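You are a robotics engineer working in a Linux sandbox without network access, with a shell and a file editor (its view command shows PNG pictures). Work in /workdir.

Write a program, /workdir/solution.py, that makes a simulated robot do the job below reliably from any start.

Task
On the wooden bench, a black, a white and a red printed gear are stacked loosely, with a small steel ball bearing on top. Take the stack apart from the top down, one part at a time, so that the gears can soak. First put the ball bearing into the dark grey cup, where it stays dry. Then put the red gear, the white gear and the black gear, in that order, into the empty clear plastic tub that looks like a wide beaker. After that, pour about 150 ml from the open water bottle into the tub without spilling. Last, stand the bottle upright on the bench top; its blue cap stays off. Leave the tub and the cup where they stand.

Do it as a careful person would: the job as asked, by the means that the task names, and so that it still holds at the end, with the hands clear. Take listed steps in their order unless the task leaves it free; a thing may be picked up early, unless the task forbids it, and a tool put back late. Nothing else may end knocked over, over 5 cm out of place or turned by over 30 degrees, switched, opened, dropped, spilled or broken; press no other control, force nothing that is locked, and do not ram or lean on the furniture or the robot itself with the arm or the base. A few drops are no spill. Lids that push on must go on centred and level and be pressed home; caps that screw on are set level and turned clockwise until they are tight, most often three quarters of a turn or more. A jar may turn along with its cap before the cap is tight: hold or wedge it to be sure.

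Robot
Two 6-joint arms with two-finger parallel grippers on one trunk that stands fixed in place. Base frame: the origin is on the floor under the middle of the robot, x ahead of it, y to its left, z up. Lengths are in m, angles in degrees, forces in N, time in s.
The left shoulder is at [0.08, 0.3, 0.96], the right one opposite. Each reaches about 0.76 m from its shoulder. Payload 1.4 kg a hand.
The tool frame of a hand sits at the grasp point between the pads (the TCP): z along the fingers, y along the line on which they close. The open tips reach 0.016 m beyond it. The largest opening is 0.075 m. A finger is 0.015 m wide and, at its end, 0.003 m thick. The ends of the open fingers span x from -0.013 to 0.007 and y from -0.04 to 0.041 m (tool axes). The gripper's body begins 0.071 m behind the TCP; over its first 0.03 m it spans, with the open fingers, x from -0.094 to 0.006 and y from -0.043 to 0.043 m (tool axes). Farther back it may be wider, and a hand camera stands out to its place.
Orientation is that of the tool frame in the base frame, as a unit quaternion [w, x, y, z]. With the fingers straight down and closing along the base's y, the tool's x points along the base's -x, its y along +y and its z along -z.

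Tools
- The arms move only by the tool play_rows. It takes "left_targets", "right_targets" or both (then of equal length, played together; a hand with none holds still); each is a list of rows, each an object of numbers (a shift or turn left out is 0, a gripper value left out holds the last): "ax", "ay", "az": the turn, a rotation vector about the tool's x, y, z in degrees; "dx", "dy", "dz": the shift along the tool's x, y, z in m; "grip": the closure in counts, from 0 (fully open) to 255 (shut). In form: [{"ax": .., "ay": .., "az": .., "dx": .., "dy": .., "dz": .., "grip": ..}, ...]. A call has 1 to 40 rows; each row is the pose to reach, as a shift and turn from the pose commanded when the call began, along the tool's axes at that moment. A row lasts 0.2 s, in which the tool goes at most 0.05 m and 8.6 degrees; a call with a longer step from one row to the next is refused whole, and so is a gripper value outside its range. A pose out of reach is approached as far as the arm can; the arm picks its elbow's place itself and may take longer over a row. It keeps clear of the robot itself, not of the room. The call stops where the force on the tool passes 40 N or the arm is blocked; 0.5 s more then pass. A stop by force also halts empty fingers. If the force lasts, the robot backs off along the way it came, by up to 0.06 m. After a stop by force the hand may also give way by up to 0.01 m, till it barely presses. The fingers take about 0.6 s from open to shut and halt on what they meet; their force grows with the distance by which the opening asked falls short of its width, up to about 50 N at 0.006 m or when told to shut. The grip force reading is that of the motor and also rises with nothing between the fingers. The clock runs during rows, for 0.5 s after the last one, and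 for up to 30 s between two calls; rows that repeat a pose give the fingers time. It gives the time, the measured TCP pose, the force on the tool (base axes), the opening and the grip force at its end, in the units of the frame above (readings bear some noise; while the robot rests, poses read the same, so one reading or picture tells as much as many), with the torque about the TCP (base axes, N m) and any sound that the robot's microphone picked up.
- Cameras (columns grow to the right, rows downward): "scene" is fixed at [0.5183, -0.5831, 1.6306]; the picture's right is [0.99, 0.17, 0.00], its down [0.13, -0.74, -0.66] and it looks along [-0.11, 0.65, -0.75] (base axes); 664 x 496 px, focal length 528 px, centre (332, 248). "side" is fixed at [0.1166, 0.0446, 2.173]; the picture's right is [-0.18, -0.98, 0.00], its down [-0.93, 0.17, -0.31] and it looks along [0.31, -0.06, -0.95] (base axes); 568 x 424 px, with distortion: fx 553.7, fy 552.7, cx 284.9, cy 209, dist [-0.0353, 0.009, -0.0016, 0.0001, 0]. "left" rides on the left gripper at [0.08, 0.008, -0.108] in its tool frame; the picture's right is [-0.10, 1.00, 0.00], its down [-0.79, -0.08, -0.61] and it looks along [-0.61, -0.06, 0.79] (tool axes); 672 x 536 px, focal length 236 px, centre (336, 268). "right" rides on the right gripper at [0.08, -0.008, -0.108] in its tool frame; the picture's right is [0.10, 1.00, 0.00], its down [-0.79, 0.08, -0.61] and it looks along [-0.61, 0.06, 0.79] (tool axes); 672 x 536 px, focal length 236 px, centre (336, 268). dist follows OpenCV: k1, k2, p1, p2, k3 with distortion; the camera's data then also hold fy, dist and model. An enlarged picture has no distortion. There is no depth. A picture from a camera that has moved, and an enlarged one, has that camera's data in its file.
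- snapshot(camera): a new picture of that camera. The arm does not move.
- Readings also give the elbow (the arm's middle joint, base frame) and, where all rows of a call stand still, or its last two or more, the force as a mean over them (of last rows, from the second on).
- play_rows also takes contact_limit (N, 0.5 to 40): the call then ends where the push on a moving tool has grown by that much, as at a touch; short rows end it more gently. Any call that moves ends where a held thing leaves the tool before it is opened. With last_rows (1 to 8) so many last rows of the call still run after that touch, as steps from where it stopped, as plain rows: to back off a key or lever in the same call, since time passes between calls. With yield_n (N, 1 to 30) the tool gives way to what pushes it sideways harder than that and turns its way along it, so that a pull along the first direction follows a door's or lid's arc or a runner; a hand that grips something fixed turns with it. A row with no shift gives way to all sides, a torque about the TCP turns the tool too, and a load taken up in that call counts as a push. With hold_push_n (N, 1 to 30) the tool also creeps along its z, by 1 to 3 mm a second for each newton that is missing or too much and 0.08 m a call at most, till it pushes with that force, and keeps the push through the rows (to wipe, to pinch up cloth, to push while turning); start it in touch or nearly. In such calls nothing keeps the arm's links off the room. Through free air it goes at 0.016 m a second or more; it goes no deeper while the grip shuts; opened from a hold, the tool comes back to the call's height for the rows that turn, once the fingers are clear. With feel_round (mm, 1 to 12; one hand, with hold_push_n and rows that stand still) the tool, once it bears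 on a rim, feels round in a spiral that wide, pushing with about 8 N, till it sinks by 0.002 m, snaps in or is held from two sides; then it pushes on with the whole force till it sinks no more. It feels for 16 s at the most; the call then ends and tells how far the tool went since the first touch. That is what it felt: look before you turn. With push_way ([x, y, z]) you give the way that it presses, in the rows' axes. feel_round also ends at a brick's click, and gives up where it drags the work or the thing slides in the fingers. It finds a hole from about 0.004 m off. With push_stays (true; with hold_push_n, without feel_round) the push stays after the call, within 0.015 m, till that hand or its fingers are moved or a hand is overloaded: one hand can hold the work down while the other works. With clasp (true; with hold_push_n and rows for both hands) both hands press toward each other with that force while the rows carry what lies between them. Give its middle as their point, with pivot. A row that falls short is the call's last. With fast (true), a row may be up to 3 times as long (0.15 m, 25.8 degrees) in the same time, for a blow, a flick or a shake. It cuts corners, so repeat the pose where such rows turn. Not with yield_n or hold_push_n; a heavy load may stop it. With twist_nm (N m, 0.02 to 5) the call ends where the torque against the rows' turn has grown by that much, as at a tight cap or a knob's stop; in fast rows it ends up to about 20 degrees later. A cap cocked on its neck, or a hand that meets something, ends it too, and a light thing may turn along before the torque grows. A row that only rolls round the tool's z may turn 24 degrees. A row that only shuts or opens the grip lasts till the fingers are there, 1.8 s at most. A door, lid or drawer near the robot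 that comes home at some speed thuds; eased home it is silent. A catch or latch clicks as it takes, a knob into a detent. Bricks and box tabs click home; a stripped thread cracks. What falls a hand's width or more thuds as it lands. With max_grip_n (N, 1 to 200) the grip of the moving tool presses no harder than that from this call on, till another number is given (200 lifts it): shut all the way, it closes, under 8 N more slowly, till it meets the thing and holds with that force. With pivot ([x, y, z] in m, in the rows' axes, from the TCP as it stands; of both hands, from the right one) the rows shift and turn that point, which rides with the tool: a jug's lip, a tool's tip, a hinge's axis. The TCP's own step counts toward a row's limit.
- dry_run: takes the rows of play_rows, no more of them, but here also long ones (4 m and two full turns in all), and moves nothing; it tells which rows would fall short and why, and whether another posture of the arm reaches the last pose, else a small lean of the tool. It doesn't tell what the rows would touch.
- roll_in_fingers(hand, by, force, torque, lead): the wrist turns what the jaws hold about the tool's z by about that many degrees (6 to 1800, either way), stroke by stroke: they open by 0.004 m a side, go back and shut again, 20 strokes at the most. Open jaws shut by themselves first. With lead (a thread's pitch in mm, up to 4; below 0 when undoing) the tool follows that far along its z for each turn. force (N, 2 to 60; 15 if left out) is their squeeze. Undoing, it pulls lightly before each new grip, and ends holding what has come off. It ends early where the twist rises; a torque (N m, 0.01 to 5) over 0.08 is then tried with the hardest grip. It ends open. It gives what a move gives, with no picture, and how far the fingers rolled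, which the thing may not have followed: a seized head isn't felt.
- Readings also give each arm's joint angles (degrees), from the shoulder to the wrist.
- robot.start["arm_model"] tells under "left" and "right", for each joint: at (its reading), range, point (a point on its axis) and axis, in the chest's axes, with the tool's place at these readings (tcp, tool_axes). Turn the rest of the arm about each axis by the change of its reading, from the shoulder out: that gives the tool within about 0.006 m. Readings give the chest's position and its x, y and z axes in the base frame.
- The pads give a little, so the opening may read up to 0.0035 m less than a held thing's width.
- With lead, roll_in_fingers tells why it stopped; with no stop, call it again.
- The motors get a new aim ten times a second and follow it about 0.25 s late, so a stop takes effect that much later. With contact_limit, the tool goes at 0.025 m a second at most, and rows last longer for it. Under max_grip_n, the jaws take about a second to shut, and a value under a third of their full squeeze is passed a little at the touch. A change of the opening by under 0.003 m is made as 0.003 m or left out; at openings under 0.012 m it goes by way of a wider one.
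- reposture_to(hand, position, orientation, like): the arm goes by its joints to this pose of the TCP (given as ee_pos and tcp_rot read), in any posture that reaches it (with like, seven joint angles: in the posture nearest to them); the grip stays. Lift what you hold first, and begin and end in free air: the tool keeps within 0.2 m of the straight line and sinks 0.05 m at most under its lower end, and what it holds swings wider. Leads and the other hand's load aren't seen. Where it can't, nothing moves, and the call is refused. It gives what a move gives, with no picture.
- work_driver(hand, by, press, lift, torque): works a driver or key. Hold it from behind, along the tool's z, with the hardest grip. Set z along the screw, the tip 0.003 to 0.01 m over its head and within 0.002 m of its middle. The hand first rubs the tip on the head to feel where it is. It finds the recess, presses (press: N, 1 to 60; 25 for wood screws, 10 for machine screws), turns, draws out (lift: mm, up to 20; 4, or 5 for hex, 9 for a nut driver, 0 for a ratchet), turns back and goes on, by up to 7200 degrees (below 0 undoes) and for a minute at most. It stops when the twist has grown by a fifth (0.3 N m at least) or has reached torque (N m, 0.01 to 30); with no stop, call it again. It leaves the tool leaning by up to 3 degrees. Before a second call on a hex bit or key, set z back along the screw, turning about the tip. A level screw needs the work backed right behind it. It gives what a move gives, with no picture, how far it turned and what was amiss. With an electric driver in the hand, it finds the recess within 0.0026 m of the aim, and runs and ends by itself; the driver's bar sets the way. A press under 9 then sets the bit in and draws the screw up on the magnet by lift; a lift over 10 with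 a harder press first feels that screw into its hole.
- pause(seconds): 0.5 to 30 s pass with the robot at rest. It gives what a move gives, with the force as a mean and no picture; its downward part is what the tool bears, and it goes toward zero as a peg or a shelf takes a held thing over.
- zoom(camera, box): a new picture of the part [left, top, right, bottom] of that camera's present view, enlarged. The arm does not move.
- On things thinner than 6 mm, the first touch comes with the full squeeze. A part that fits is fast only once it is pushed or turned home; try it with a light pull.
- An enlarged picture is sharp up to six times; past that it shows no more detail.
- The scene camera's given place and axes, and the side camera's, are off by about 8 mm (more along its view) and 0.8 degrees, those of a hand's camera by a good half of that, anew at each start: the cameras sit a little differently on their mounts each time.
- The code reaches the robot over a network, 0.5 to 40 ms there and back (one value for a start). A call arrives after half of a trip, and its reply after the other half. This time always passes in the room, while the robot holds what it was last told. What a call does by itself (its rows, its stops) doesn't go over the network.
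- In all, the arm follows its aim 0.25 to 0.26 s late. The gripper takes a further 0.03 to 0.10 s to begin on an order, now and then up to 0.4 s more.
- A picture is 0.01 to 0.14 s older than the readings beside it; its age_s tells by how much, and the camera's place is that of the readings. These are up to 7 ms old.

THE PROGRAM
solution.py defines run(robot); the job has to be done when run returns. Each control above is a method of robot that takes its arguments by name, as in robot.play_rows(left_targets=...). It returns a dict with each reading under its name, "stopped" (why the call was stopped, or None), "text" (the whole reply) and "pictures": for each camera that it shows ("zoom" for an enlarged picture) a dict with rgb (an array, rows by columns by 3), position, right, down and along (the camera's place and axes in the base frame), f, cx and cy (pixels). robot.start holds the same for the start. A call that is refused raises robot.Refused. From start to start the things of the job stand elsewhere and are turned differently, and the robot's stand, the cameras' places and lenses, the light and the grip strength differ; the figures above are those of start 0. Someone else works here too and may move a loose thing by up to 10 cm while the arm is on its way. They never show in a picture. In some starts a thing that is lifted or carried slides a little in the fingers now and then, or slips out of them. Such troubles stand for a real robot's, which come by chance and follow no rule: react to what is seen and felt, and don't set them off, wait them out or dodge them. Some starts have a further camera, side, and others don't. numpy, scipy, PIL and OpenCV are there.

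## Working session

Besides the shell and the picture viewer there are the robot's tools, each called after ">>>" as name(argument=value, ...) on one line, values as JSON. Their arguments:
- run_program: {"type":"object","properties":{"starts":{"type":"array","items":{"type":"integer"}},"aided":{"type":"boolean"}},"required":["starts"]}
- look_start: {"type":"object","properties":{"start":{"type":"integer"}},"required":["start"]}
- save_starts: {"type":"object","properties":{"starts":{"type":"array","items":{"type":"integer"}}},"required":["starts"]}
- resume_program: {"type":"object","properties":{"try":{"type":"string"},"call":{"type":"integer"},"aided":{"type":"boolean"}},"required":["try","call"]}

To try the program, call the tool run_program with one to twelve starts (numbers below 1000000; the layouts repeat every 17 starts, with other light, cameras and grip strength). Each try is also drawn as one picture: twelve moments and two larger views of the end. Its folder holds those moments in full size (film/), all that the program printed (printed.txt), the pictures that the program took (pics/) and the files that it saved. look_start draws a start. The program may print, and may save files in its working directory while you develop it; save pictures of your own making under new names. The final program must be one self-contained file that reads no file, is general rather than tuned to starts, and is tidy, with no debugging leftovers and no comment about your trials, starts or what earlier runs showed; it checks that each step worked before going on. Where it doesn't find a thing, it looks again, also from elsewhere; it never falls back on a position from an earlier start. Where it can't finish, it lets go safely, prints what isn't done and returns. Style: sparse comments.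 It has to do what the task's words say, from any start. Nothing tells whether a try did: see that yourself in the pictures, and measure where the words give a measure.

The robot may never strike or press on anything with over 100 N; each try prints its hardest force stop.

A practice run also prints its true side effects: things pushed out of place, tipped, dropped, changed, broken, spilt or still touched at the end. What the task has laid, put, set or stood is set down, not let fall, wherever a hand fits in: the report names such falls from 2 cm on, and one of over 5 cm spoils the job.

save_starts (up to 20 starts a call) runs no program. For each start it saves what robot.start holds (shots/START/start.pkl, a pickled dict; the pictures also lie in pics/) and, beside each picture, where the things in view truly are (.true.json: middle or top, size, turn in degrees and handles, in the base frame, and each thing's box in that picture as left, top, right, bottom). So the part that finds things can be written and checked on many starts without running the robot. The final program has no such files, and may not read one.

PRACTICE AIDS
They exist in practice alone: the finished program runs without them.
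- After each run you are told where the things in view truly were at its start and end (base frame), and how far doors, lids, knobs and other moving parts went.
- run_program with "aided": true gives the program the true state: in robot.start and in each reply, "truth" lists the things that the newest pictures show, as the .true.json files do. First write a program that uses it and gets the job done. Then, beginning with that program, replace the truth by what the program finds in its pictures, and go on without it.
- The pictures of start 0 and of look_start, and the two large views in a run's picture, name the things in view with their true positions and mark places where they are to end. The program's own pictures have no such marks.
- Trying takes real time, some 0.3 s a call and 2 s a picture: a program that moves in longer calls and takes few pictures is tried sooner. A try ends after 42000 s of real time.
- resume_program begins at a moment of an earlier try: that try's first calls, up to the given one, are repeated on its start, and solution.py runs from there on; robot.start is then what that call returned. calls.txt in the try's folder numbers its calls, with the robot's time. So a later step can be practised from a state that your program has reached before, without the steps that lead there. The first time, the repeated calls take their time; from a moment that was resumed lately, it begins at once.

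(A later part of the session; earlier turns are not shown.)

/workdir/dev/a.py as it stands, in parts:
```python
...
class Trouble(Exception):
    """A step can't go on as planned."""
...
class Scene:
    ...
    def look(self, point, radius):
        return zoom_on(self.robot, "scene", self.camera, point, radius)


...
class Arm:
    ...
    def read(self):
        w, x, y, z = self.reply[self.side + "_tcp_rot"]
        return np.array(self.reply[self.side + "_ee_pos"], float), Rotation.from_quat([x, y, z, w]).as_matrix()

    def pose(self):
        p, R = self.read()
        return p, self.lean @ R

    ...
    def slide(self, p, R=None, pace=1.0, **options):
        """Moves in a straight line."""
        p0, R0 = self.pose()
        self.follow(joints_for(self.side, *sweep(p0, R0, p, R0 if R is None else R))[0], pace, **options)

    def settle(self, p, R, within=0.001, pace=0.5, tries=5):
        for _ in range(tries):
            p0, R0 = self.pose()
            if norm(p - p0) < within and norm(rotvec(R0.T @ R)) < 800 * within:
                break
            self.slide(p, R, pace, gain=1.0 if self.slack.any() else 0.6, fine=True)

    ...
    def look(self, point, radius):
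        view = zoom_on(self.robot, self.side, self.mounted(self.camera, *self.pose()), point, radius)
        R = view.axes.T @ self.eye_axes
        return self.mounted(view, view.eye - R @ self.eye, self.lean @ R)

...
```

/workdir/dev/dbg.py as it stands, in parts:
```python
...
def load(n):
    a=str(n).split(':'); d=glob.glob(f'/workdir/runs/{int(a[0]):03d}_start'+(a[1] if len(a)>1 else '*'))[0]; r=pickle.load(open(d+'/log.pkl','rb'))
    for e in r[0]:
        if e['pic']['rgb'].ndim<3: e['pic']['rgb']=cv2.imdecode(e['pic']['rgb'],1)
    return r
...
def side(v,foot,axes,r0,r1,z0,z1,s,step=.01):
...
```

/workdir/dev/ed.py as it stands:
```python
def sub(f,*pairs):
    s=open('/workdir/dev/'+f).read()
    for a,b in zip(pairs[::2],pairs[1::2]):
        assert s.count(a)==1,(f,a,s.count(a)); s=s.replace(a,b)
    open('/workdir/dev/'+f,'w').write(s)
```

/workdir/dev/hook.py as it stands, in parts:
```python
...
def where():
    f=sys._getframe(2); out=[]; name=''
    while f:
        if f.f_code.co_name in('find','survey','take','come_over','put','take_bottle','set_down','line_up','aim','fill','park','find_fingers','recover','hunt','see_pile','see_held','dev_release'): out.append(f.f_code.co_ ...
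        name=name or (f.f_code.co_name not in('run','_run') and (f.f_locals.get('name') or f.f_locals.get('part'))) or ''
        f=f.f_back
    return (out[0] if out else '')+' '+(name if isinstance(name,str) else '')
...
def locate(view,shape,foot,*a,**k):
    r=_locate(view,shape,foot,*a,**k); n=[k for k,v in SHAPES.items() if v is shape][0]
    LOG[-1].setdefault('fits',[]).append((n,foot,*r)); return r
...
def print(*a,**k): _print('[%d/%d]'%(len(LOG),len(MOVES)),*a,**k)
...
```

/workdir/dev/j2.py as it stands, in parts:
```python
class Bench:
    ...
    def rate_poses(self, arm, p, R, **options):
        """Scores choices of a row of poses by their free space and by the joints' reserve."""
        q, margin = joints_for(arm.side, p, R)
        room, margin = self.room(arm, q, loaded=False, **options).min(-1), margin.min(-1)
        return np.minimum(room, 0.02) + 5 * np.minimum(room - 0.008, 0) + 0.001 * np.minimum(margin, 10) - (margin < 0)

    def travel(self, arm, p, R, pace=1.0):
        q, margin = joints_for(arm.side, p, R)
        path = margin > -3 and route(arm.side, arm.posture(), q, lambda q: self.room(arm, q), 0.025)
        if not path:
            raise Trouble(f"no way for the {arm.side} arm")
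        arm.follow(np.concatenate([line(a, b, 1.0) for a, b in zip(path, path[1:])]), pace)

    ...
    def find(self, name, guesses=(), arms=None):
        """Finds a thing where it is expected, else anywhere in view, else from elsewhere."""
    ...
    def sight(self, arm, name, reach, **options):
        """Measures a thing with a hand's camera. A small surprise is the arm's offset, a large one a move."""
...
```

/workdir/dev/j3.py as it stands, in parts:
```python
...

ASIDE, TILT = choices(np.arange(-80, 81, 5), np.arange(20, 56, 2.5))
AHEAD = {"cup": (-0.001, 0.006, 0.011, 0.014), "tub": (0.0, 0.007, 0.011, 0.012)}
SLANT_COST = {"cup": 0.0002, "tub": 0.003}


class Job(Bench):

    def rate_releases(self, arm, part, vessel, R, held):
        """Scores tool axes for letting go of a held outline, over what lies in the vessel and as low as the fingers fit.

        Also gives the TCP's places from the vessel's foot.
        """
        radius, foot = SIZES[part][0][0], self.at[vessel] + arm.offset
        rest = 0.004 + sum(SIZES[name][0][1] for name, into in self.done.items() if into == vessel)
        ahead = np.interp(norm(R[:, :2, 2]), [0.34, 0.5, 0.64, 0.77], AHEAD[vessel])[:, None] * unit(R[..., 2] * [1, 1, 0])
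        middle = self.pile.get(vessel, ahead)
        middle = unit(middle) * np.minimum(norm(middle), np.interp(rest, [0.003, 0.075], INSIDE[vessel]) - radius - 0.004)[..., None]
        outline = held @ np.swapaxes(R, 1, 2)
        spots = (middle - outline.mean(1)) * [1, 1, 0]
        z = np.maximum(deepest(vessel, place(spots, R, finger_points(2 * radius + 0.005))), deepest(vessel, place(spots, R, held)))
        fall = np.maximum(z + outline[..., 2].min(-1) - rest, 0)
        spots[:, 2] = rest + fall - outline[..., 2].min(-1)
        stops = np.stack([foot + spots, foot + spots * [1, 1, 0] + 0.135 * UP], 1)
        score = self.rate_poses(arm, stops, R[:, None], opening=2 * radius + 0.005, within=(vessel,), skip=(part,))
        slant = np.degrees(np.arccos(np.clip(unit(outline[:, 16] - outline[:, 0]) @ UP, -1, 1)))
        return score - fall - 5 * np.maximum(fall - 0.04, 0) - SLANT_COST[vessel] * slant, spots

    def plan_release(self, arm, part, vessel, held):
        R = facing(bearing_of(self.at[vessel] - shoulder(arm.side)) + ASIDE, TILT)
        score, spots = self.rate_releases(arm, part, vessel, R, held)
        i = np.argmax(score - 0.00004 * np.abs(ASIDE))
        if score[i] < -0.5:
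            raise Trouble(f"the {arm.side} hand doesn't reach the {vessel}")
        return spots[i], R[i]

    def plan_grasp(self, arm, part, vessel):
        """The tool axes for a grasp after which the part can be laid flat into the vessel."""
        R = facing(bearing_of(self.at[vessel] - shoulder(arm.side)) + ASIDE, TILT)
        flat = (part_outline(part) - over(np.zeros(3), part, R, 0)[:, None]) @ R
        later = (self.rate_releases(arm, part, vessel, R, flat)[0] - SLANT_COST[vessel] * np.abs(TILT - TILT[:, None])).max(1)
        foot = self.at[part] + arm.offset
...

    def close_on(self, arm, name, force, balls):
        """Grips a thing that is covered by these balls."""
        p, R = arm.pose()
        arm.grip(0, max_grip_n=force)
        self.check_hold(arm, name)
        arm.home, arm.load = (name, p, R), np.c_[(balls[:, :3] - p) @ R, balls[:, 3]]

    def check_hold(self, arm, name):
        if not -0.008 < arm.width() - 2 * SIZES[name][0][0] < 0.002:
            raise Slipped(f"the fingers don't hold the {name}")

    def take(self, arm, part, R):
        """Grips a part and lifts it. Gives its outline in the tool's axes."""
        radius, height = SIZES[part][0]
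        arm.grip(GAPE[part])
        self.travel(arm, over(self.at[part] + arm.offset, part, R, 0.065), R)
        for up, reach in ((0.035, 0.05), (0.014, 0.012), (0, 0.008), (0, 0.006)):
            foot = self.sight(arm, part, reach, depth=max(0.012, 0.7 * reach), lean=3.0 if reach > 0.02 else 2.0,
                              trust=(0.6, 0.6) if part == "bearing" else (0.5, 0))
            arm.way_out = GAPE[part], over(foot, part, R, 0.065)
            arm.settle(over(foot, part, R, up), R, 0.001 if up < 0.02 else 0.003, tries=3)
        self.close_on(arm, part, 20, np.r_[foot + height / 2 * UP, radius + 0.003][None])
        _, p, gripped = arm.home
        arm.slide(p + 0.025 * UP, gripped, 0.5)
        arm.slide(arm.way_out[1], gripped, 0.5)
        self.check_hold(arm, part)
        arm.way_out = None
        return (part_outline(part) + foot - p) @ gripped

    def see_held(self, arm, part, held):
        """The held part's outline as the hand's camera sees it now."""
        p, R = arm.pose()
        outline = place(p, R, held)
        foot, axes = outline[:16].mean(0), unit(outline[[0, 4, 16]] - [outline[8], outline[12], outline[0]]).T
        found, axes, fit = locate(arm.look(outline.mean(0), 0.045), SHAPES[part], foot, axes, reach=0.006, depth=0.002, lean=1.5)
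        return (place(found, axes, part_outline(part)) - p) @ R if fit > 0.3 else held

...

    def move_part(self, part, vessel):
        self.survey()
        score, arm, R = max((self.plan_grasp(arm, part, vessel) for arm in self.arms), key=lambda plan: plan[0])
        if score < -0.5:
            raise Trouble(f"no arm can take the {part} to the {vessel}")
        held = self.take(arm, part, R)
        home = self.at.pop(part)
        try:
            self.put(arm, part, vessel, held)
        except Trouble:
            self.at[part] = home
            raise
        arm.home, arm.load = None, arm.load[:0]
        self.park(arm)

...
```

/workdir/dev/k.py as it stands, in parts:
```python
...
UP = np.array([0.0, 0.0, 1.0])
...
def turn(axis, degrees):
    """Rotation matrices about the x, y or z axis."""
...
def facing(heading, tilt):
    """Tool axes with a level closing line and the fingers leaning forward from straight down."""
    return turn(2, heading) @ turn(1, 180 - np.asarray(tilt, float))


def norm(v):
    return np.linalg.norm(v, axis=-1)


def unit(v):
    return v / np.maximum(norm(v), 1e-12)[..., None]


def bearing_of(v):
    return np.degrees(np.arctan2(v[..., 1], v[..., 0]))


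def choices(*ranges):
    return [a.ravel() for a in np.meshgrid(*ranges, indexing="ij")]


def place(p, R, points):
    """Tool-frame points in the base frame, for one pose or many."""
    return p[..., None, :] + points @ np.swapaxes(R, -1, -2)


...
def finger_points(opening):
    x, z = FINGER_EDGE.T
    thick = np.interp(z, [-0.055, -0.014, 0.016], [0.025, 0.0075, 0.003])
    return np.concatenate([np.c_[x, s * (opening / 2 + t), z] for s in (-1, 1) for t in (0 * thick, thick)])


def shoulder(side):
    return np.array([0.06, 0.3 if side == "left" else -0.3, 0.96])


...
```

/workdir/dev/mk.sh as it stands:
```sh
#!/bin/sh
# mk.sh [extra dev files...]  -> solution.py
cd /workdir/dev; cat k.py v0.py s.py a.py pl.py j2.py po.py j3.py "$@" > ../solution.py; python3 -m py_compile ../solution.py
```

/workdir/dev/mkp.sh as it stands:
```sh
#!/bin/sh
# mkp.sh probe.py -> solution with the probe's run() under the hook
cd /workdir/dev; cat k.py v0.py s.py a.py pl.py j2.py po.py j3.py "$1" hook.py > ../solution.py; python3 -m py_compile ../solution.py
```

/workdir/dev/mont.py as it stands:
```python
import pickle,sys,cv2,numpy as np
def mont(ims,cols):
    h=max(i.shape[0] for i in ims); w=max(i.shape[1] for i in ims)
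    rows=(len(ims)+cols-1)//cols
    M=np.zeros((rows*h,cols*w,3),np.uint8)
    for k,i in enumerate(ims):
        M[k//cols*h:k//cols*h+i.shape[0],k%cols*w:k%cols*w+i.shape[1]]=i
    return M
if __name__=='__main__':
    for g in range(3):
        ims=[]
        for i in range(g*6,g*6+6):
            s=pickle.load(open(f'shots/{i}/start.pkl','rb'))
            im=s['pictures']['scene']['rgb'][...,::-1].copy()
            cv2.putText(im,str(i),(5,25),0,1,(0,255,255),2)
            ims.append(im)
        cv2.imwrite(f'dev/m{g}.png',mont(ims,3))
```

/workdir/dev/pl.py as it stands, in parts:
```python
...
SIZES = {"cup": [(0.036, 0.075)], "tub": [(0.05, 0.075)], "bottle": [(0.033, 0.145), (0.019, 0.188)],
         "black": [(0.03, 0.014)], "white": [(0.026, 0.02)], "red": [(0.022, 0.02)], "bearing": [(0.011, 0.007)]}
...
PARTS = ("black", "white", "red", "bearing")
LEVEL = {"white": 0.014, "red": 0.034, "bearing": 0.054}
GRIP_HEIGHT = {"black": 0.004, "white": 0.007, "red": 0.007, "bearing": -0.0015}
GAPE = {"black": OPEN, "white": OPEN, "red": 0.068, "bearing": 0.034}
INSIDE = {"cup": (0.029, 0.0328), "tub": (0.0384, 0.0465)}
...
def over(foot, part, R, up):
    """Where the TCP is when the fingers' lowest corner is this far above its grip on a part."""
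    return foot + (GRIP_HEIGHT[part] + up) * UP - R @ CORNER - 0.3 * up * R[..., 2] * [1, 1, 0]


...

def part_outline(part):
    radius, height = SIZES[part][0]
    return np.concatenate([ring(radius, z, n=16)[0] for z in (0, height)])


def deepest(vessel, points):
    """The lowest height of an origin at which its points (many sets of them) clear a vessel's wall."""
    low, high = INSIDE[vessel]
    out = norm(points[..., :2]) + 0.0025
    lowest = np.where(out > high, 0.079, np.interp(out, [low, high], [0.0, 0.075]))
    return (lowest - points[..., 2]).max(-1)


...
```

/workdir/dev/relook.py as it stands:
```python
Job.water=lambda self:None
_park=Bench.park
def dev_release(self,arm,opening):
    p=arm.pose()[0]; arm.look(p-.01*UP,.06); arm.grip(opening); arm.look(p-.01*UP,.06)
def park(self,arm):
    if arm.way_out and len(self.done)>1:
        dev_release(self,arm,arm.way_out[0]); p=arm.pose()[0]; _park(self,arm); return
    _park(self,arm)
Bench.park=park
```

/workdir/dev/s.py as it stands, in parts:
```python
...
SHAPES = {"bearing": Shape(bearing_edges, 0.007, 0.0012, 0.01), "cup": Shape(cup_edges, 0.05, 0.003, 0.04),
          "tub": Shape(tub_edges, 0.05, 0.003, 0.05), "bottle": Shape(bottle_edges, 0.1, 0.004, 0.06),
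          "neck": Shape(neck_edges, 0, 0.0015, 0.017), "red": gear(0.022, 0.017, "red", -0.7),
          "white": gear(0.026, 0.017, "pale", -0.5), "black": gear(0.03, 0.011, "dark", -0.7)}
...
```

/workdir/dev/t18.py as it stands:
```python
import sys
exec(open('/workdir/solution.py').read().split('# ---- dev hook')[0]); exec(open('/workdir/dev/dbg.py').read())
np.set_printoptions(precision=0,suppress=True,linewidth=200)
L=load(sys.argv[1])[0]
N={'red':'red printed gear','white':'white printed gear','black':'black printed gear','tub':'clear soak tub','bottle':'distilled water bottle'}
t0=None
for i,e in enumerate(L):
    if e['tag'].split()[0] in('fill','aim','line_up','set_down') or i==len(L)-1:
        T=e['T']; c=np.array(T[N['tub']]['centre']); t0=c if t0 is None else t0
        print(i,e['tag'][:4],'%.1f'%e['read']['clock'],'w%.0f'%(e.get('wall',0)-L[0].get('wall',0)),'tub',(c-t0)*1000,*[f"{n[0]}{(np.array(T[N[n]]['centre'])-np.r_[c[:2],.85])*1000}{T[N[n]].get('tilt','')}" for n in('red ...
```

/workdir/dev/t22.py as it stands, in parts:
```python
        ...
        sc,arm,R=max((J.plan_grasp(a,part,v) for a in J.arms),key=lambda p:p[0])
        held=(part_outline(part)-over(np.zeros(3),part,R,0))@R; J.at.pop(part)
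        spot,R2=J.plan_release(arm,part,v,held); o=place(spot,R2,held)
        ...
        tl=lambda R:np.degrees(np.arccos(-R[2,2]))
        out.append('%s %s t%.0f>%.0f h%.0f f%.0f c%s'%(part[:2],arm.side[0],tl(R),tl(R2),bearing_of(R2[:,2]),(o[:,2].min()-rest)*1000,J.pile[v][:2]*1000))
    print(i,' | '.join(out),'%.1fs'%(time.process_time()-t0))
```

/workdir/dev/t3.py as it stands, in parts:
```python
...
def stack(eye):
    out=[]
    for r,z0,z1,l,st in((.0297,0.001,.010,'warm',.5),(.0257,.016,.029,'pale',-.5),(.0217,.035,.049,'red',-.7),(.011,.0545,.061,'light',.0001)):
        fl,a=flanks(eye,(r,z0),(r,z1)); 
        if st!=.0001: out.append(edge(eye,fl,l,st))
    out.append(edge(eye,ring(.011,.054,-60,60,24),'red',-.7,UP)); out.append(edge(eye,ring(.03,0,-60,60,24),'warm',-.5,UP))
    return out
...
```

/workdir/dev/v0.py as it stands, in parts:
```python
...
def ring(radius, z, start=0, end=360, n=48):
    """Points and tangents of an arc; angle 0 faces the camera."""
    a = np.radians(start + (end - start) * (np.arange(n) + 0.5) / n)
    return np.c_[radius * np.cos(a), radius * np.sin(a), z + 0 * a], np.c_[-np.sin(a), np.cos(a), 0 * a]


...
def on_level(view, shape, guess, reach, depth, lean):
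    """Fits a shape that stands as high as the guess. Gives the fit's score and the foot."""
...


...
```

>>> run_program(starts=[2,10], aided=true)

```text
start 2: the program ran to its end; ended at 634 s after 441 calls; force stops 0; side effects: none; picture: runs/023_start2/film.png
truly, at the start (base frame, m): ball bearing middle [0.54, 0.02, 0.907], turned -90.0 degrees; grey bead cup middle [0.513, 0.23, 0.888], turned -148.0 degrees; red printed gear middle [0.54, 0.02, 0.894], turned -90.0 degrees; clear soak tub middle [0.478, -0.169, 0.888], turned -103.0 degrees; white printed gear middle [0.54, 0.02, 0.874], turned -90.0 degrees; black printed gear middle [0.54, 0.02, 0.857], turned -90.0 degrees; distilled water bottle middle [0.588, -0.179, 0.944], turned 171.0 degrees; finishing bench top top [0.68, 0.16, 0.85], turned -90.0 degrees; support scrap middle [0.695, 0.173, 0.86], turned -97.0 degrees; sponge middle [0.73, 0.29, 0.866]; grey printed cover plate middle [0.73, -0.345, 0.86], turned 0.0 degrees; tools drawer middle [0.623, 0.41, 0.652], slid to 0.0 (shut 0.0, open 0.38); sanding block middle [0.74, -0.24, 0.865], turned -5.0 degrees; yellow scrap tray middle [0.725, 0.165, 0.87], turned 0.0 degrees; support scrap middle [0.725, 0.165, 0.86], turned -88.0 degrees; brass insert of the grey block middle [0.725, -0.13, 0.866], slid to 0.0 (shut 0.0, open 0.006)
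truly, at the end (base frame, m): ball bearing middle [0.517, 0.229, 0.857], turned -129.0 degrees; grey bead cup middle [0.513, 0.23, 0.888], turned -148.0 degrees; red printed gear middle [0.483, 0.024, 0.86], turned -92.0 degrees; clear soak tub middle [0.478, -0.169, 0.888], turned -103.0 degrees; white printed gear middle [0.481, 0.023, 0.88], turned -102.0 degrees; black printed gear middle [0.583, 0.022, 0.857], turned -98.0 degrees; distilled water bottle middle [0.588, -0.179, 0.944], turned 171.0 degrees; finishing bench top top [0.68, 0.16, 0.85], turned -90.0 degrees; brass insert of the white block middle [0.72, 0.03, 0.866], slid to 0.0 (shut 0.0, open 0.006); white printed block middle [0.72, 0.03, 0.857], turned -90.0 degrees; brass insert of the green block middle [0.715, -0.05, 0.866], slid to 0.0 (shut 0.0, open 0.006); green printed block middle [0.715, -0.05, 0.857], turned -90.0 degrees; support scrap middle [0.695, 0.173, 0.86], turned -97.0 degrees; yellow scrap tray middle [0.725, 0.165, 0.87], turned 0.0 degrees; support scrap middle [0.725, 0.165, 0.86], turned -88.0 degrees; brass insert of the grey block middle [0.725, -0.13, 0.866], slid to 0.0 (shut 0.0, open 0.006)
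truly, parts that move: tools drawer slides from 0 (shut) to 380 (open) mm: 0 at the start, 0 to 0 on the way, 0 at the end; brass insert of the grey block slides from 0 (shut) to 6 (open) mm: 0 at the start, 0 to 0 on the way, 0 at the end; dryer dial turns from -35 (shut) to 35 (open) degrees: -35 at the start, -35 to -35 on the way, -35 at the end; brass insert of the white block slides from 0 (shut) to 6 (open) mm: 0 at the start, 0 to 0 on the way, 0 at the end; brass insert of the green block slides from 0 (shut) to 6 (open) mm: 0 at the start, 0 to 0 on the way, 0 at the end
[31/50] r p3 s0 b0 [-1. -1.] 1 short 3 at [ 2. -1.  0.] 0 moved [0. 0.] 0 
[34/62] w p4 s0 b0 [-2.  1.] 0 short 4 at [1. 2. 0.] 0 moved [0. 0.] 0 [0. 0.]
[37/73] w p4 s0 b0 [ 0. -1.] 0 short 4 at [ 2. -1.  0.] 0 moved [36. -1.] 21 [0. 0.]
[41/98] w p4 s0 b0 [1. 1.] 13 short 5 at [3. 0. 2.] 14 moved [ 2. -2.] 0 [1. 1.]
[44/109] w p4 s3 b0 [-1.  0.] 3 short 4 at [ 1. -1.  1.] 4 moved [1. 1.] 0 [0. 0.]
[47/121] w p4 s-3 b0 [0. 0.] 3 short 4 at [3. 1. 0.] 2 moved [0. 0.] 0 [0. 0.]
[50/133] w p4 s4 b0 [-3.  0.] 3 short 4 at [-1.  1.  1.] 4 moved [0. 0.] 0 [1. 0.]
[53/145] w p4 s4 b0 [-3.  1.] 4 short 4 at [-1.  1.  0.] 5 moved [1. 0.] 0 [0. 0.]
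[56/157] w p10 s0 b0 [ 0. -1.] 0 short 10 at [6. 0. 0.] 1 moved [0. 0.] 0 [0. 0.]
[59/168] w p10 s0 b0 [-1. -1.] 0 short 9 at [ 3. -1.  0.] 1 moved [37. -8.] 20 [0. 0.]
[63/194] w p10 s0 b0 [-1.  0.] 11 short 10 at [7. 1. 2.] 12 moved [2. 0.] 0 [ 4. -1.]
[66/206] w p10 s3 b0 [-2.  1.] 3 short 10 at [2. 2. 1.] 4 moved [ 1. -1.] 0 [2. 1.]
[69/218] w p10 s-3 b0 [0. 0.] 3 short 9 at [6. 1. 0.] 2 moved [-1.  1.] 0 [0. 0.]
[72/230] w p10 s4 b0 [-2. -1.] 4 short 11 at [5. 0. 1.] 6 moved [ 46. -12.] 0 [4. 0.]
[75/240] w p10 s4 b0 [-3.  1.] 4 short 10 at [3. 2. 0.] 5 moved [ 1. -1.] 0 [3. 1.]
[78/253] w p8 s0 b1 [0. 0.] 0 short 7 at [4. 0. 3.] 0 moved [0. 0.] 0 [0. 0.]
[81/266] w p8 s0 b1 [1. 0.] 0 short 8 at [5. 1. 5.] 0 moved [34.  2.] 20 [0. 0.]
[85/293] w p8 s0 b1 [-2.  1.] 14 short 9 at [2. 1. 5.] 14 moved [ 1. -1.] 0 [2. 0.]
[88/305] w p8 s3 b1 [-1.  0.] 2 short 8 at [1. 0. 1.] 2 moved [0. 0.] 0 [0. 0.]
[91/318] w p8 s-3 b1 [0. 1.] 3 short 8 at [4. 1. 0.] 3 moved [0. 0.] 0 [0. 0.]
[94/331] w p8 s4 b1 [-1.  1.] 4 short 8 at [0. 1. 3.] 4 moved [4. 0.] 0 [1. 0.]
[97/344] w p8 s4 b1 [0. 1.] 5 short 8 at [2. 0. 2.] 4 moved [1. 0.] 0 [1. 0.]
[97/344] cpu 9 clock 634

start 10: the program ran to its end; ended at 632 s after 436 calls; force stops 0; side effects: none; picture: runs/023_start10/film.png
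truly, at the start (base frame, m): ball bearing middle [0.54, 0.02, 0.907], turned -90.0 degrees; grey bead cup middle [0.461, 0.251, 0.888], turned 148.0 degrees; red printed gear middle [0.54, 0.02, 0.894], turned -90.0 degrees; clear soak tub middle [0.557, -0.101, 0.888], turned 45.0 degrees; white printed gear middle [0.54, 0.02, 0.874], turned -90.0 degrees; black printed gear middle [0.54, 0.02, 0.857], turned -90.0 degrees; distilled water bottle middle [0.49, -0.294, 0.944], turned -76.0 degrees; finishing bench top top [0.68, 0.16, 0.85], turned -90.0 degrees; lid middle [0.6, -0.33, 0.858], turned -90.0 degrees; tools drawer middle [0.623, 0.41, 0.652], slid to 0.0 (shut 0.0, open 0.38); support scrap middle [0.695, 0.173, 0.86], turned -97.0 degrees; sponge middle [0.73, 0.29, 0.866]; grey printed cover plate middle [0.73, -0.345, 0.86], turned 0.0 degrees; sanding block middle [0.74, -0.24, 0.865], turned -5.0 degrees; yellow scrap tray middle [0.725, 0.165, 0.87], turned 0.0 degrees; support scrap middle [0.725, 0.165, 0.86], turned -88.0 degrees
truly, at the end (base frame, m): ball bearing middle [0.471, 0.249, 0.865], turned -97.0 degrees; grey bead cup middle [0.461, 0.251, 0.888], turned 148.0 degrees; red printed gear middle [0.477, 0.01, 0.86], turned -90.0 degrees; clear soak tub middle [0.557, -0.102, 0.888], turned 45.0 degrees; white printed gear middle [0.471, 0.009, 0.88], turned -127.0 degrees; black printed gear middle [0.583, 0.025, 0.857], turned -97.0 degrees; distilled water bottle middle [0.49, -0.294, 0.944], turned -76.0 degrees; finishing bench top top [0.68, 0.16, 0.85], turned -90.0 degrees; brass insert of the green block middle [0.715, -0.05, 0.866], slid to 0.0 (shut 0.0, open 0.006); brass insert of the white block middle [0.72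, 0.03, 0.866], slid to 0.0 (shut 0.0, open 0.006); green printed block middle [0.715, -0.05, 0.857], turned -90.0 degrees; white printed block middle [0.72, 0.03, 0.857], turned -90.0 degrees; support scrap middle [0.695, 0.173, 0.86], turned -97.0 degrees; brass insert of the grey block middle [0.725, -0.13, 0.866], slid to 0.0 (shut 0.0, open 0.006); grey printed block middle [0.725, -0.13, 0.857], turned -90.0 degrees; yellow scrap tray middle [0.725, 0.165, 0.87], turned 0.0 degrees
truly, parts that move: tools drawer slides from 0 (shut) to 380 (open) mm: 0 at the start, 0 to 0 on the way, 0 at the end; brass insert of the white block slides from 0 (shut) to 6 (open) mm: 0 at the start, 0 to 0 on the way, 0 at the end; brass insert of the green block slides from 0 (shut) to 6 (open) mm: 0 at the start, 0 to 0 on the way, 0 at the end; brass insert of the grey block slides from 0 (shut) to 6 (open) mm: 0 at the start, 0 to 0 on the way, 0 at the end; kitchen scale tare button slides from 0 (shut) to 2 (open) mm: -0 at the start, -0 to -0 on the way, -0 at the end
[31/43] r p3 s0 b0 [-1.  0.] 1 short 4 at [-1. -1.  2.] 1 moved [-1.  0.] 0 
[34/55] w p4 s0 b0 [0. 0.] 1 short 4 at [ 1. -1.  0.] 1 moved [0. 0.] 0 [0. 0.]
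[37/67] w p4 s0 b0 [0. 0.] 0 short 4 at [2. 0. 0.] 0 moved [0. 0.] 0 [0. 0.]
[40/78] w p4 s0 b0 [-1. -1.] 0 short 3 at [0. 0. 0.] 0 moved [ 1. -1.] 0 [0. 0.]
[43/89] w p4 s3 b0 [-2.  0.] 3 short 3 at [0. 0. 0.] 3 moved [0. 0.] 0 [0. 0.]
[46/101] w p4 s-3 b0 [ 1. -1.] 3 short 3 at [ 4. -1.  0.] 2 moved [-1.  1.] 0 [0. 0.]
[49/113] w p4 s4 b0 [-2.  2.] 4 short 4 at [-2.  2.  1.] 3 moved [0. 0.] 0 [0. 0.]
[52/125] w p4 s4 b0 [-1.  2.] 4 short 4 at [0. 1. 0.] 5 moved [1. 0.] 0 [0. 0.]
[55/137] w p10 s0 b0 [-1. -1.] 0 short 9 at [4. 0. 0.] 1 moved [0. 0.] 0 [0. 0.]
[58/149] w p10 s0 b0 [0. 0.] 0 short 10 at [5. 1. 0.] 1 moved [39. 17.] 0 [0. 0.]
[61/161] w p10 s0 b0 [-1. -1.] 1 short 9 at [ 6. -1.  0.] 1 moved [0. 0.] 0 [0. 0.]
[64/173] w p10 s3 b0 [-2.  2.] 3 short 10 at [4. 2. 1.] 3 moved [-1.  1.] 0 [1. 1.]
[67/185] w p10 s-3 b0 [-1. -1.] 3 short 9 at [6. 0. 0.] 2 moved [0. 0.] 0 [0. 0.]
[70/196] w p10 s4 b0 [-1. -1.] 4 short 10 at [ 4. -1.  1.] 3 moved [33. -5.] 23 [1. 1.]
[74/221] w p10 s4 b0 [-1.  1.] 22 short 11 at [4. 1. 2.] 17 moved [ 4. -1.] 0 [2. 0.]
[77/234] w p8 s0 b1 [0. 2.] 0 short 7 at [3. 1. 1.] 1 moved [0. 0.] 0 [0. 0.]
[80/246] w p8 s0 b1 [1. 1.] 0 short 9 at [6. 1. 4.] 0 moved [31. -2.] 22 [0. 0.]
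[84/273] w p8 s0 b1 [0. 0.] 15 short 9 at [3. 0. 3.] 15 moved [ 2. -2.] 0 [4. 0.]
[87/286] w p8 s3 b1 [-1.  1.] 3 short 8 at [3. 1. 3.] 3 moved [ 1. -1.] 0 [2. 1.]
[90/299] w p8 s-3 b1 [0. 1.] 3 short 7 at [7. 2. 0.] 3 moved [-1. -1.] 0 [0. 0.]
[93/312] w p8 s4 b1 [-2. -2.] 4 short 8 at [ 1. -1.  3.] 3 moved [36. -7.] 22 [1. 0.]
[97/339] w p8 s4 b1 [-2.  2.] 4 short 8 at [-1.  2.  2.] 3 moved [1. 0.] 0 [2. 0.]
[97/339] cpu 9 clock 632
```

```bash
cd /workdir/dev; for r in 14:20 14:22 15:23 15:31 16:34 16:48 16:49; do echo == $r; python3 t18.py $r 2>/dev/null | cut -c1-150 | awk '{a[NR]=$0} END{if(NR>3){print a[1]; print a[int(NR*0.6)]; print a[int(NR*0.8)]; print a[NR-2]; print a[NR]}}'; tail -3 ../runs/0${r%:*}_start${r#*:}/printed.txt | cut -c1-200; done
```

```text
== 14:20
62 line 185.7 w0 tub [0. 0. 0.] r[ 11. -12.  14.]0 w[-9. 13. 29.]90 b[13. -8. 45.]42 b[  30. -111.  212.]3
66 aim  192.4 w0 tub [0. 0. 0.] r[ 11. -12.  14.]0 w[-9. 13. 29.]90 b[13. -8. 45.]42 b[ 17. -94. 126.]52
68 aim  193.8 w0 tub [0. 0. 0.] r[ 11. -12.  14.]0 w[-9. 13. 29.]90 b[13. -8. 45.]42 b[ 18. -93. 120.]57
68 aim  193.8 w0 tub [0. 0. 0.] r[ 11. -12.  14.]0 w[-9. 13. 29.]90 b[13. -8. 45.]42 b[ 18. -93. 120.]57
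72 find 223.2 w0 tub [0. 0. 0.] r[ 11. -12.  14.]0 w[-9. 13. 29.]90 b[13. -8. 45.]42 b[  76. -142.   94.]0
[67/118] aim 58 tub 0.32 [-0.  -0.5 -0.3] neck 0.26 [-0.3 -1.8  0.5]
[69/119] aim 64 tub 0.33 [-0.2  0.8  0.5] neck 0.25 [ 0.3 -1.6 -0.7]
[73/129] cpu 18 clock 223
== 14:22
58 line 189.2 w0 tub [0. 0. 0.] r[-12.  -5.  14.]0 w[-9. -7. 34.]1 b[ 5. 13. 47.]14 b[  -6. -110.  208.]7
62 aim  195.9 w0 tub [0. 0. 0.] r[-12.  -5.  14.]0 w[-9. -7. 34.]1 b[ 5. 13. 47.]14 b[-12. -93. 130.]54
64 aim  197.3 w0 tub [0. 0. 0.] r[-12.  -5.  14.]0 w[-9. -7. 34.]1 b[ 5. 13. 47.]14 b[-10. -92. 123.]60
64 aim  197.3 w0 tub [0. 0. 0.] r[-12.  -5.  14.]0 w[-9. -7. 34.]1 b[ 5. 13. 47.]14 b[-10. -92. 123.]60
68 find 226.2 w0 tub [0. 0. 0.] r[-12.  -5.  14.]0 w[-9. -7. 34.]1 b[ 5. 13. 47.]14 b[165. -72.  94.]0
[63/122] aim 58 tub 0.31 [ 0.2 -0.3 -0.4] neck 0.25 [-0.8 -2.   0.5]
[65/123] aim 64 tub 0.30 [ 0.1 -0.7 -0.3] neck 0.25 [0.1 4.7 1.4]
[69/133] cpu 18 clock 226
== 15:23
58 line 197.1 w0 tub [0. 0. 0.] r[12. 11. 14.]0 w[ -8. -13.  26.]31 b[-14.   1.  45.]25 b[ 24. -97. 208.]4
70 fill 212.6 w0 tub [0. 0. 0.] r[12. 11. 14.]0 w[ -8. -13.  26.]31 b[-14.   1.  45.]25 b[  23. -103.   98.]78
74 fill 215.5 w0 tub [0. 0. 0.] r[12. 11. 14.]0 w[ -8. -13.  26.]31 b[-14.   1.  45.]24 b[  23. -101.  101.]83
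77 fill 218.4 w0 tub [0. 0. 0.] r[12. 11. 14.]0 w[ -9. -13.  26.]31 b[-14.   1.  45.]24 b[  22. -105.  112.]63
81 find 247.9 w0 tub [0. 0. 0.] r[12. 11. 14.]0 w[ -9. -13.  26.]31 b[-14.   1.  45.]25 b[160.  10.  94.]0
[61/116] aim 52 neck 0.32 [-0.8 -7.3  5.8] [6.3 0.3 1. ] 44
[62/117] aim 66 neck 0.26 [0.3 1.8 1.7] [ 2.1  0.6 -0.5] 61
[82/143] cpu 19 clock 248
== 15:31
58 line 186.8 w0 tub [0. 0. 0.] r[ 2. -2. 14.]0 w[12.  9. 33.]12 b[ 2.  1. 51.]7 b[  8. -99. 225.]2
78 fill 258.9 w0 tub [0. 0. 0.] r[ 2. -2. 14.]0 w[12.  9. 33.]12 b[ 2.  1. 51.]6 b[ -1. -99. 117.]81
83 fill 262.5 w0 tub [0. 0. 0.] r[-3. -9. 14.]0 w[12. 10. 30.]17 b[-4. 13. 47.]14 b[  1. -98. 128.]88
86 fill 265.3 w0 tub [0. 0. 0.] r[-3. -9. 14.]0 w[12.  9. 30.]17 b[-4. 13. 47.]19 b[  -2. -100.  142.]67
94 find 294.3 w0 tub [0. 0. 0.] r[ -3. -10.  14.]0 w[12.  9. 30.]17 b[-4. 13. 47.]19 b[ -17. -159.   94.]0
[70/141] aim 52 neck 0.17 [ 3.  -8.2  1.1] [ 2.4 -0.1  0.2] 50
[71/142] aim 66 neck 0.10 [-4.7 10.4  3.7] [-1.5 -0.1  0.1] 66
[95/169] cpu 23 clock 294
== 16:34
== 16:48
[60/123] aim 45 neck 0.15 [-12.3 -17.7   3.2] [ 8.3 -2.7  2.7] 38
[61/124] aim 54 neck 0.12 [  2.7 -12.5   3.1] [ 4.4 -0.8  1.1] 52
[62/125] aim 70 neck 0.06 [ 0.2 -0.7  9.8] [-0.   0.  -0.1] 68
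== 16:49
```

```bash
cd /workdir/dev
cp j3.py j3_b.py; python3 - <<'EOF'
import re
s=open('j3.py').read()
a=s.index('ASIDE, TILT ='); b=s.index('    def close_on')
s=s[:a]+'''ASIDE, TILT = choices(np.arange(-80, 81, 5), np.arange(20, 56, 2.5))
AHEAD = {"cup": (-0.001, 0.006, 0.011, 0.014), "tub": (0.013, 0.013, 0.013, 0.013)}
SLANT_COST = {"cup": 0.0002, "tub": 0.003}
BEST_TILT = {"cup": 25, "tub": 38}


class Job(Bench):

    def rest(self, vessel):
        """How high a vessel is filled with parts."""
        return 0.004 + sum(SIZES[name][0][1] for name, into in self.done.items() if into == vessel)

    def release_spots(self, part, vessel, R, middle):
        """The TCP's places from the vessel's foot for letting go of a part whose middle is held so, and the part's falls.

        The fingers get deepest with the part at the far wall, which also steadies the pile.
        """
        (radius, height), rest = SIZES[part][0], self.rest(vessel)
        wall = np.interp(rest, [0.003, 0.075], INSIDE[vessel]) - radius
        ahead = np.interp(norm(R[:, :2, 2]), [0.34, 0.5, 0.64, 0.77], AHEAD[vessel])[:, None] * unit(R[..., 2] * [1, 1, 0])
        goal = self.pile.get(vessel, ahead)
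        if vessel in self.pile and norm(goal) > wall - 0.007:
            goal = unit(goal) * wall
        spots = goal + (rest + height / 2) * UP - R @ middle
        fall = deepest(vessel, place(spots * [1, 1, 0], R, finger_points(2 * radius + 0.003))) - spots[:, 2]
        return spots + np.maximum(fall, -0.004)[:, None] * UP, fall

    def rate_releases(self, arm, part, vessel, R, middle):
        spots, fall = self.release_spots(part, vessel, R, middle)
        stops = self.at[vessel] + arm.offset + np.stack([spots, spots * [1, 1, 0] + 0.135 * UP], 1)
        score = self.rate_poses(arm, stops, R[:, None], opening=2 * SIZES[part][0][0] + 0.004, within=(vessel,), skip=(part,))
        return score - np.maximum(fall, -0.007) - 5 * np.maximum(fall - 0.04, 0)

    def plan_release(self, arm, part, vessel, middle, gripped):
        """The tool axes, as they will be read, that keep the part as flat as it lay when the axes read gripped."""
        tilt = np.degrees(np.arccos(-gripped[2, 2]))
        straight = bearing_of(self.at[vessel] - shoulder(arm.side))
        tilts = np.where(np.abs(TILT - tilt) <= 1.25, tilt, TILT)
        R = turn(2, straight + ASIDE - bearing_of(gripped[:, 2])) @ gripped @ turn(1, tilt - tilts)
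        score = self.rate_releases(arm, part, vessel, arm.lean @ R, middle) - SLANT_COST[vessel] * np.abs(tilts - tilt)
        i = np.argmax(score - 0.00004 * np.abs(ASIDE))
        if score[i] < -0.5:
            raise Trouble(f"the {arm.side} hand doesn't reach the {vessel}")
        return R[i]

    def plan_grasp(self, arm, part, vessel):
        """The tool axes for a grasp after which the part can be laid flat into the vessel."""
        R = facing(bearing_of(self.at[vessel] - shoulder(arm.side)) + ASIDE, TILT)
        middle = ((SIZES[part][0][1] / 2 * UP - over(np.zeros(3), part, R, 0))[:, None] @ R)[:, 0]
        later = (self.rate_releases(arm, part, vessel, R, middle) - SLANT_COST[vessel] * np.abs(TILT - TILT[:, None])).max(1)
        foot = self.at[part] + arm.offset
        pile = [name for name in PARTS if name in self.at and norm((self.at[name] - self.at[part])[:2]) < 0.03]
        R = facing(bearing_of(foot - shoulder(arm.side)) + ASIDE, TILT)
        stops = np.stack([over(foot, part, R, up) for up in (0, 0.035, 0.065)], 1)
        score = later + self.rate_poses(arm, stops, R[:, None], opening=GAPE[part], within=pile)
        i = np.argmax(score - 0.0003 * np.abs(TILT - BEST_TILT[vessel]) - 0.00004 * np.abs(ASIDE))
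        return score[i], arm, R[i]

'''+s[b:]
s=s.replace("spots = goal + (rest + height / 2) * UP - R @ middle","spots = goal + (rest + height / 2) * UP - (R @ middle[..., None])[..., 0]")
s=s.replace('"""Grips a part and lifts it. Gives its outline in the tool\'s axes."""','"""Grips a part and lifts it. Gives its middle in the tool\'s axes, and these axes as they were read."""')
s=s.replace("        return (part_outline(part) + foot - p) @ gripped\n","        return (foot + height / 2 * UP - p) @ gripped, arm.lean.T @ gripped\n")
a=s.index('    def see_held'); b=s.index('    def move_part')
s=s[:a]+'''    def see_held(self, arm, part, middle):
        """The held part's middle as the hand's camera sees it now."""
        (p, R), half = arm.pose(), SIZES[part][0][1] / 2
        view = arm.look(p + R @ middle, 0.045)
        foot, axes, fit = locate(view, SHAPES[part], p + R @ middle - half * UP, reach=0.006, depth=0.002, lean=2.0)
        return (foot + half * axes[:, 2] - p) @ R if fit > 0.3 else middle

    def see_pile(self, arm, vessel, foot):
        """Tells whether the topmost part in a vessel lies where it is thought to, and notes its place if not."""
        inside = [name for name in PARTS if self.done.get(name) == vessel]
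        if not inside:
            return True
        guess = foot + (self.rest(vessel) - SIZES[inside[0]][0][1]) * UP
        fit, found = on_level(arm.look(guess + 0.01 * UP, 0.055), SHAPES[inside[0]], guess, 0.018, 0.004, 2.0)
        if fit < 0.22 or norm((found - foot - self.pile[vessel])[:2]) < 0.006 * len(inside):
            return True
        self.pile[vessel] = (found - foot) * [1, 1, 0]
        return False

    def stop_over(self, arm, part, vessel, axes, middle, foot, height):
        """The pose at this height over a vessel from which a part goes down clear of the rim."""
        R = arm.lean @ axes
        spot = self.release_spots(part, vessel, R[None], middle)[0][0]
        inward = np.interp(height - spot[2], [0, 0.01, 0.025], [0, 0.3, 0.5]) * (spot + R @ middle)
        return foot + np.r_[(spot - inward)[:2], height], R

    def come_over(self, arm, part, vessel, middle, gripped):
        """Carries a part to just above its vessel, which is sought anew if it isn't there."""
        for _ in range(5):
            axes = self.plan_release(arm, part, vessel, middle, gripped)
            self.travel(arm, *self.stop_over(arm, part, vessel, axes, middle, self.at[vessel] + arm.offset, 0.135), 0.7)
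            try:
                foot = self.sight(arm, vessel, 0.04, lean=3.0)
                arm.settle(*self.stop_over(arm, part, vessel, axes, middle, foot, 0.12), 0.0015, tries=3)
                foot = self.sight(arm, vessel, 0.012)
                if self.see_pile(arm, vessel, foot):
                    return foot, axes
            except Moved:
                continue
            except Lost:
                self.find(vessel, arms=[arm])
        raise Trouble(f"the {arm.side} hand doesn't get over the {vessel}")

    def put(self, arm, part, vessel, middle, gripped):
        foot, axes = self.come_over(arm, part, vessel, middle, gripped)
        middle, R = self.see_held(arm, part, middle), arm.lean @ axes
        spot = self.release_spots(part, vessel, R[None], middle)[0][0]
        arm.way_out = 2 * SIZES[part][0][0] + 0.004, self.stop_over(arm, part, vessel, axes, middle, foot, 0.135)[0]
        arm.settle(*self.stop_over(arm, part, vessel, axes, middle, foot, spot[2] + 0.026), 0.0015, tries=1)
        arm.settle(*self.stop_over(arm, part, vessel, axes, middle, foot, spot[2] + 0.011), 0.001, 0.3, tries=3)
        arm.slide(foot + spot, R, 0.15, gain=0)
        self.check_hold(arm, part)
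        self.done[part], self.pile[vessel] = vessel, (spot + R @ middle) * [1, 1, 0]

'''+s[b:]
s=s.replace("self.put(arm, part, vessel, held)","self.put(arm, part, vessel, *held)")
open('j3.py','w').write(s)
from ed import sub
sub('pl.py','"white": 0.007, "red": 0.007','"white": 0.0095, "red": 0.0095','''def part_outline(part):
    radius, height = SIZES[part][0]
    return np.concatenate([ring(radius, z, n=16)[0] for z in (0, height)])


''','','''    out = norm(points[..., :2]) + 0.0025
    lowest = np.where(out > high, 0.079,''','''    out = norm(points[..., :2]) + (0.002 if vessel == "cup" else 0)
    lowest = np.where(out > high, 0.076,''')
s=open('t22.py').read()
a=s.index("        held=(part"); b=s.index("        tl=")
s=s[:a]+'''        mid=(SIZES[part][0][1]/2*UP-over(np.zeros(3),part,R,0))@R; J.at.pop(part)
        R2=J.plan_release(arm,part,v,mid,R); spot,fall=J.release_spots(part,v,R2[None],mid)
        J.done[part]=v; J.pile[v]=(spot[0]+R2@mid)*[1,1,0]
'''+s[b:].replace("(o[:,2].min()-rest)*1000","fall[0]*1000")
open('t22.py','w').write(s)
EOF
./mk.sh hook.py; python3 t22.py
```

```text
0 be l t38>23 h-20 f31 c[ 1. -0.] | re r t30>30 h8 f10 c[13.  2.] | wh r t32>32 h8 f-4 c[15.  2.] | bl r t38>38 h8 f-8 c[13.  2.] 0.9s
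1 be l t28>23 h-14 f31 c[ 1. -0.] | re l t30>30 h-42 f10 c[10. -9.] | wh l t32>32 h-42 f-4 c[ 11. -10.] | bl l t38>38 h-42 f-8 c[10. -9.] 0.9s
2 be l t32>23 h-9 f31 c[ 1. -0.] | re r t35>35 h7 f13 c[13.  2.] | wh r t38>38 h7 f1 c[15.  2.] | bl r t38>38 h7 f-8 c[13.  2.] 0.9s
3 be l t28>32 h-14 f35 c[ 7. -2.] | re l t32>32 h-39 f11 c[10. -8.] | wh l t32>32 h-39 f-4 c[11. -9.] | bl l t38>38 h-39 f-8 c[10. -8.] 0.9s
4 be l t40>25 h-14 f32 c[ 3. -1.] | re r t43>43 h21 f22 c[12.  5.] | wh r t48>48 h21 f9 c[14.  5.] | bl r t45>45 h21 f-2 c[12.  5.] 0.9s
5 be l t30>23 h-30 f31 c[ 1. -0.] | re r t30>30 h22 f10 c[12.  5.] | wh r t32>32 h22 f-4 c[14.  5.] | bl r t32>32 h22 f-6 c[12.  5.] 0.9s
6 be l t28>23 h-4 f31 c[ 1. -0.] | re r t40>40 h27 f20 c[12.  6.] | wh r t38>38 h27 f1 c[13.  7.] | bl r t40>40 h27 f-5 c[12.  6.] 1.0s
7 be l t28>23 h-16 f31 c[ 1. -0.] | re r t40>40 h17 f20 c[12.  4.] | wh r t40>40 h17 f3 c[14.  4.] | bl r t38>38 h17 f-8 c[12.  4.] 0.9s
8 be l t38>40 h-20 f38 c[10. -4.] | re r t30>30 h16 f10 c[12.  4.] | wh r t32>32 h16 f-4 c[14.  4.] | bl r t38>38 h16 f-8 c[12.  4.] 0.9s
9 be l t25>23 h-11 f31 c[ 1. -0.] | re r t30>30 h23 f10 c[12.  5.] | wh r t32>32 h23 f-4 c[14.  6.] | bl r t38>38 h23 f-8 c[12.  5.] 0.9s
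10 be l t32>23 h-7 f31 c[ 1. -0.] | re r t35>35 h22 f13 c[12.  5.] | wh r t35>35 h22 f-0 c[14.  5.] | bl r t38>38 h22 f-8 c[12.  5.] 0.9s
11 be l t25>23 h-22 f31 c[ 1. -0.] | re r t30>30 h13 f10 c[13.  3.] | wh r t32>32 h13 f-4 c[14.  3.] | bl r t38>38 h13 f-8 c[13.  3.] 0.9s
12 be l t38>23 h-17 f31 c[ 1. -0.] | re l t43>43 h-41 f22 c[10. -9.] | wh l t43>43 h-41 f6 c[ 11. -10.] | bl l t43>43 h-41 f-4 c[10. -9.] 0.9s
13 be l t40>42 h-16 f40 c[11. -3.] | re l t43>43 h-42 f22 c[10. -9.] | wh l t43>43 h-42 f6 c[ 11. -10.] | bl l t43>43 h-42 f-4 c[10. -9.] 0.9s
14 be l t40>25 h-19 f32 c[ 2. -1.] | re r t48>48 h20 f27 c[12.  4.] | wh r t48>48 h20 f9 c[14.  5.] | bl r t45>45 h20 f-2 c[12.  4.] 1.0s
15 be l t32>35 h-17 f36 c[ 8. -3.] | re r t35>35 h13 f13 c[13.  3.] | wh r t32>32 h13 f-4 c[14.  3.] | bl r t38>38 h13 f-8 c[13.  3.] 0.9s
16 be l t43>35 h-21 f36 c[ 8. -3.] | re r t43>43 h19 f22 c[12.  4.] | wh r t43>43 h19 f6 c[14.  5.] | bl r t45>45 h19 f-2 c[12.  4.] 0.9s
```

```bash
cd /workdir/dev; ./mk.sh relook.py hook.py; cat > t27.py <<'EOF'
import sys
exec(open('/workdir/solution.py').read().split('# ---- dev hook')[0].split('Job.water=')[0]); exec(open('/workdir/dev/dbg.py').read())
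np.set_printoptions(precision=0,suppress=True,linewidth=200)
N={'red':'red printed gear','white':'white printed gear','black':'black printed gear','tub':'clear soak tub'}
def ht(r,h):
    w,x,y,z=r[h+'_tcp_rot']; R=Rotation.from_quat([x,y,z,w]).as_matrix(); return bearing_of(R[:,2]),np.degrees(np.arccos(-R[2,2]))
for run in sys.argv[1:]:
    L,M=load(run)[:2]; print(run)
    idx=[i for i,e in enumerate(L) if e['tag'].startswith('dev_release')][::2]
    for n,i in zip(('red','white','black'),idx):
        k=[j for j in range(i,len(L)) if L[j]['tag']=='find tub'][0]; h,t=ht(L[i]['read'],L[i]['cam']); F=turn(2,h)
        c=lambda j:np.r_[L[j]['T'][N['tub']]['centre'][:2],.85]
        f=lambda j,n:f"{((np.array(L[j]['T'][N[n]]['centre'])-c(j))@F*1000).round()+0}{L[j]['T'][N[n]].get('tilt','')}"
        b={'white':'red','black':'white'}.get(n)
        print(' ',i,n[0],'h%.0f t%.0f'%(h,t),f(i,n),'>',f(k,n),*(['|',f(i,b),'>',f(k,b)] if b else []),'| tub',*[((c(j)-c(i-1))@F*1000)[:2].round()+0 for j in(i,k)])
EOF
```

```text
(no output)
```

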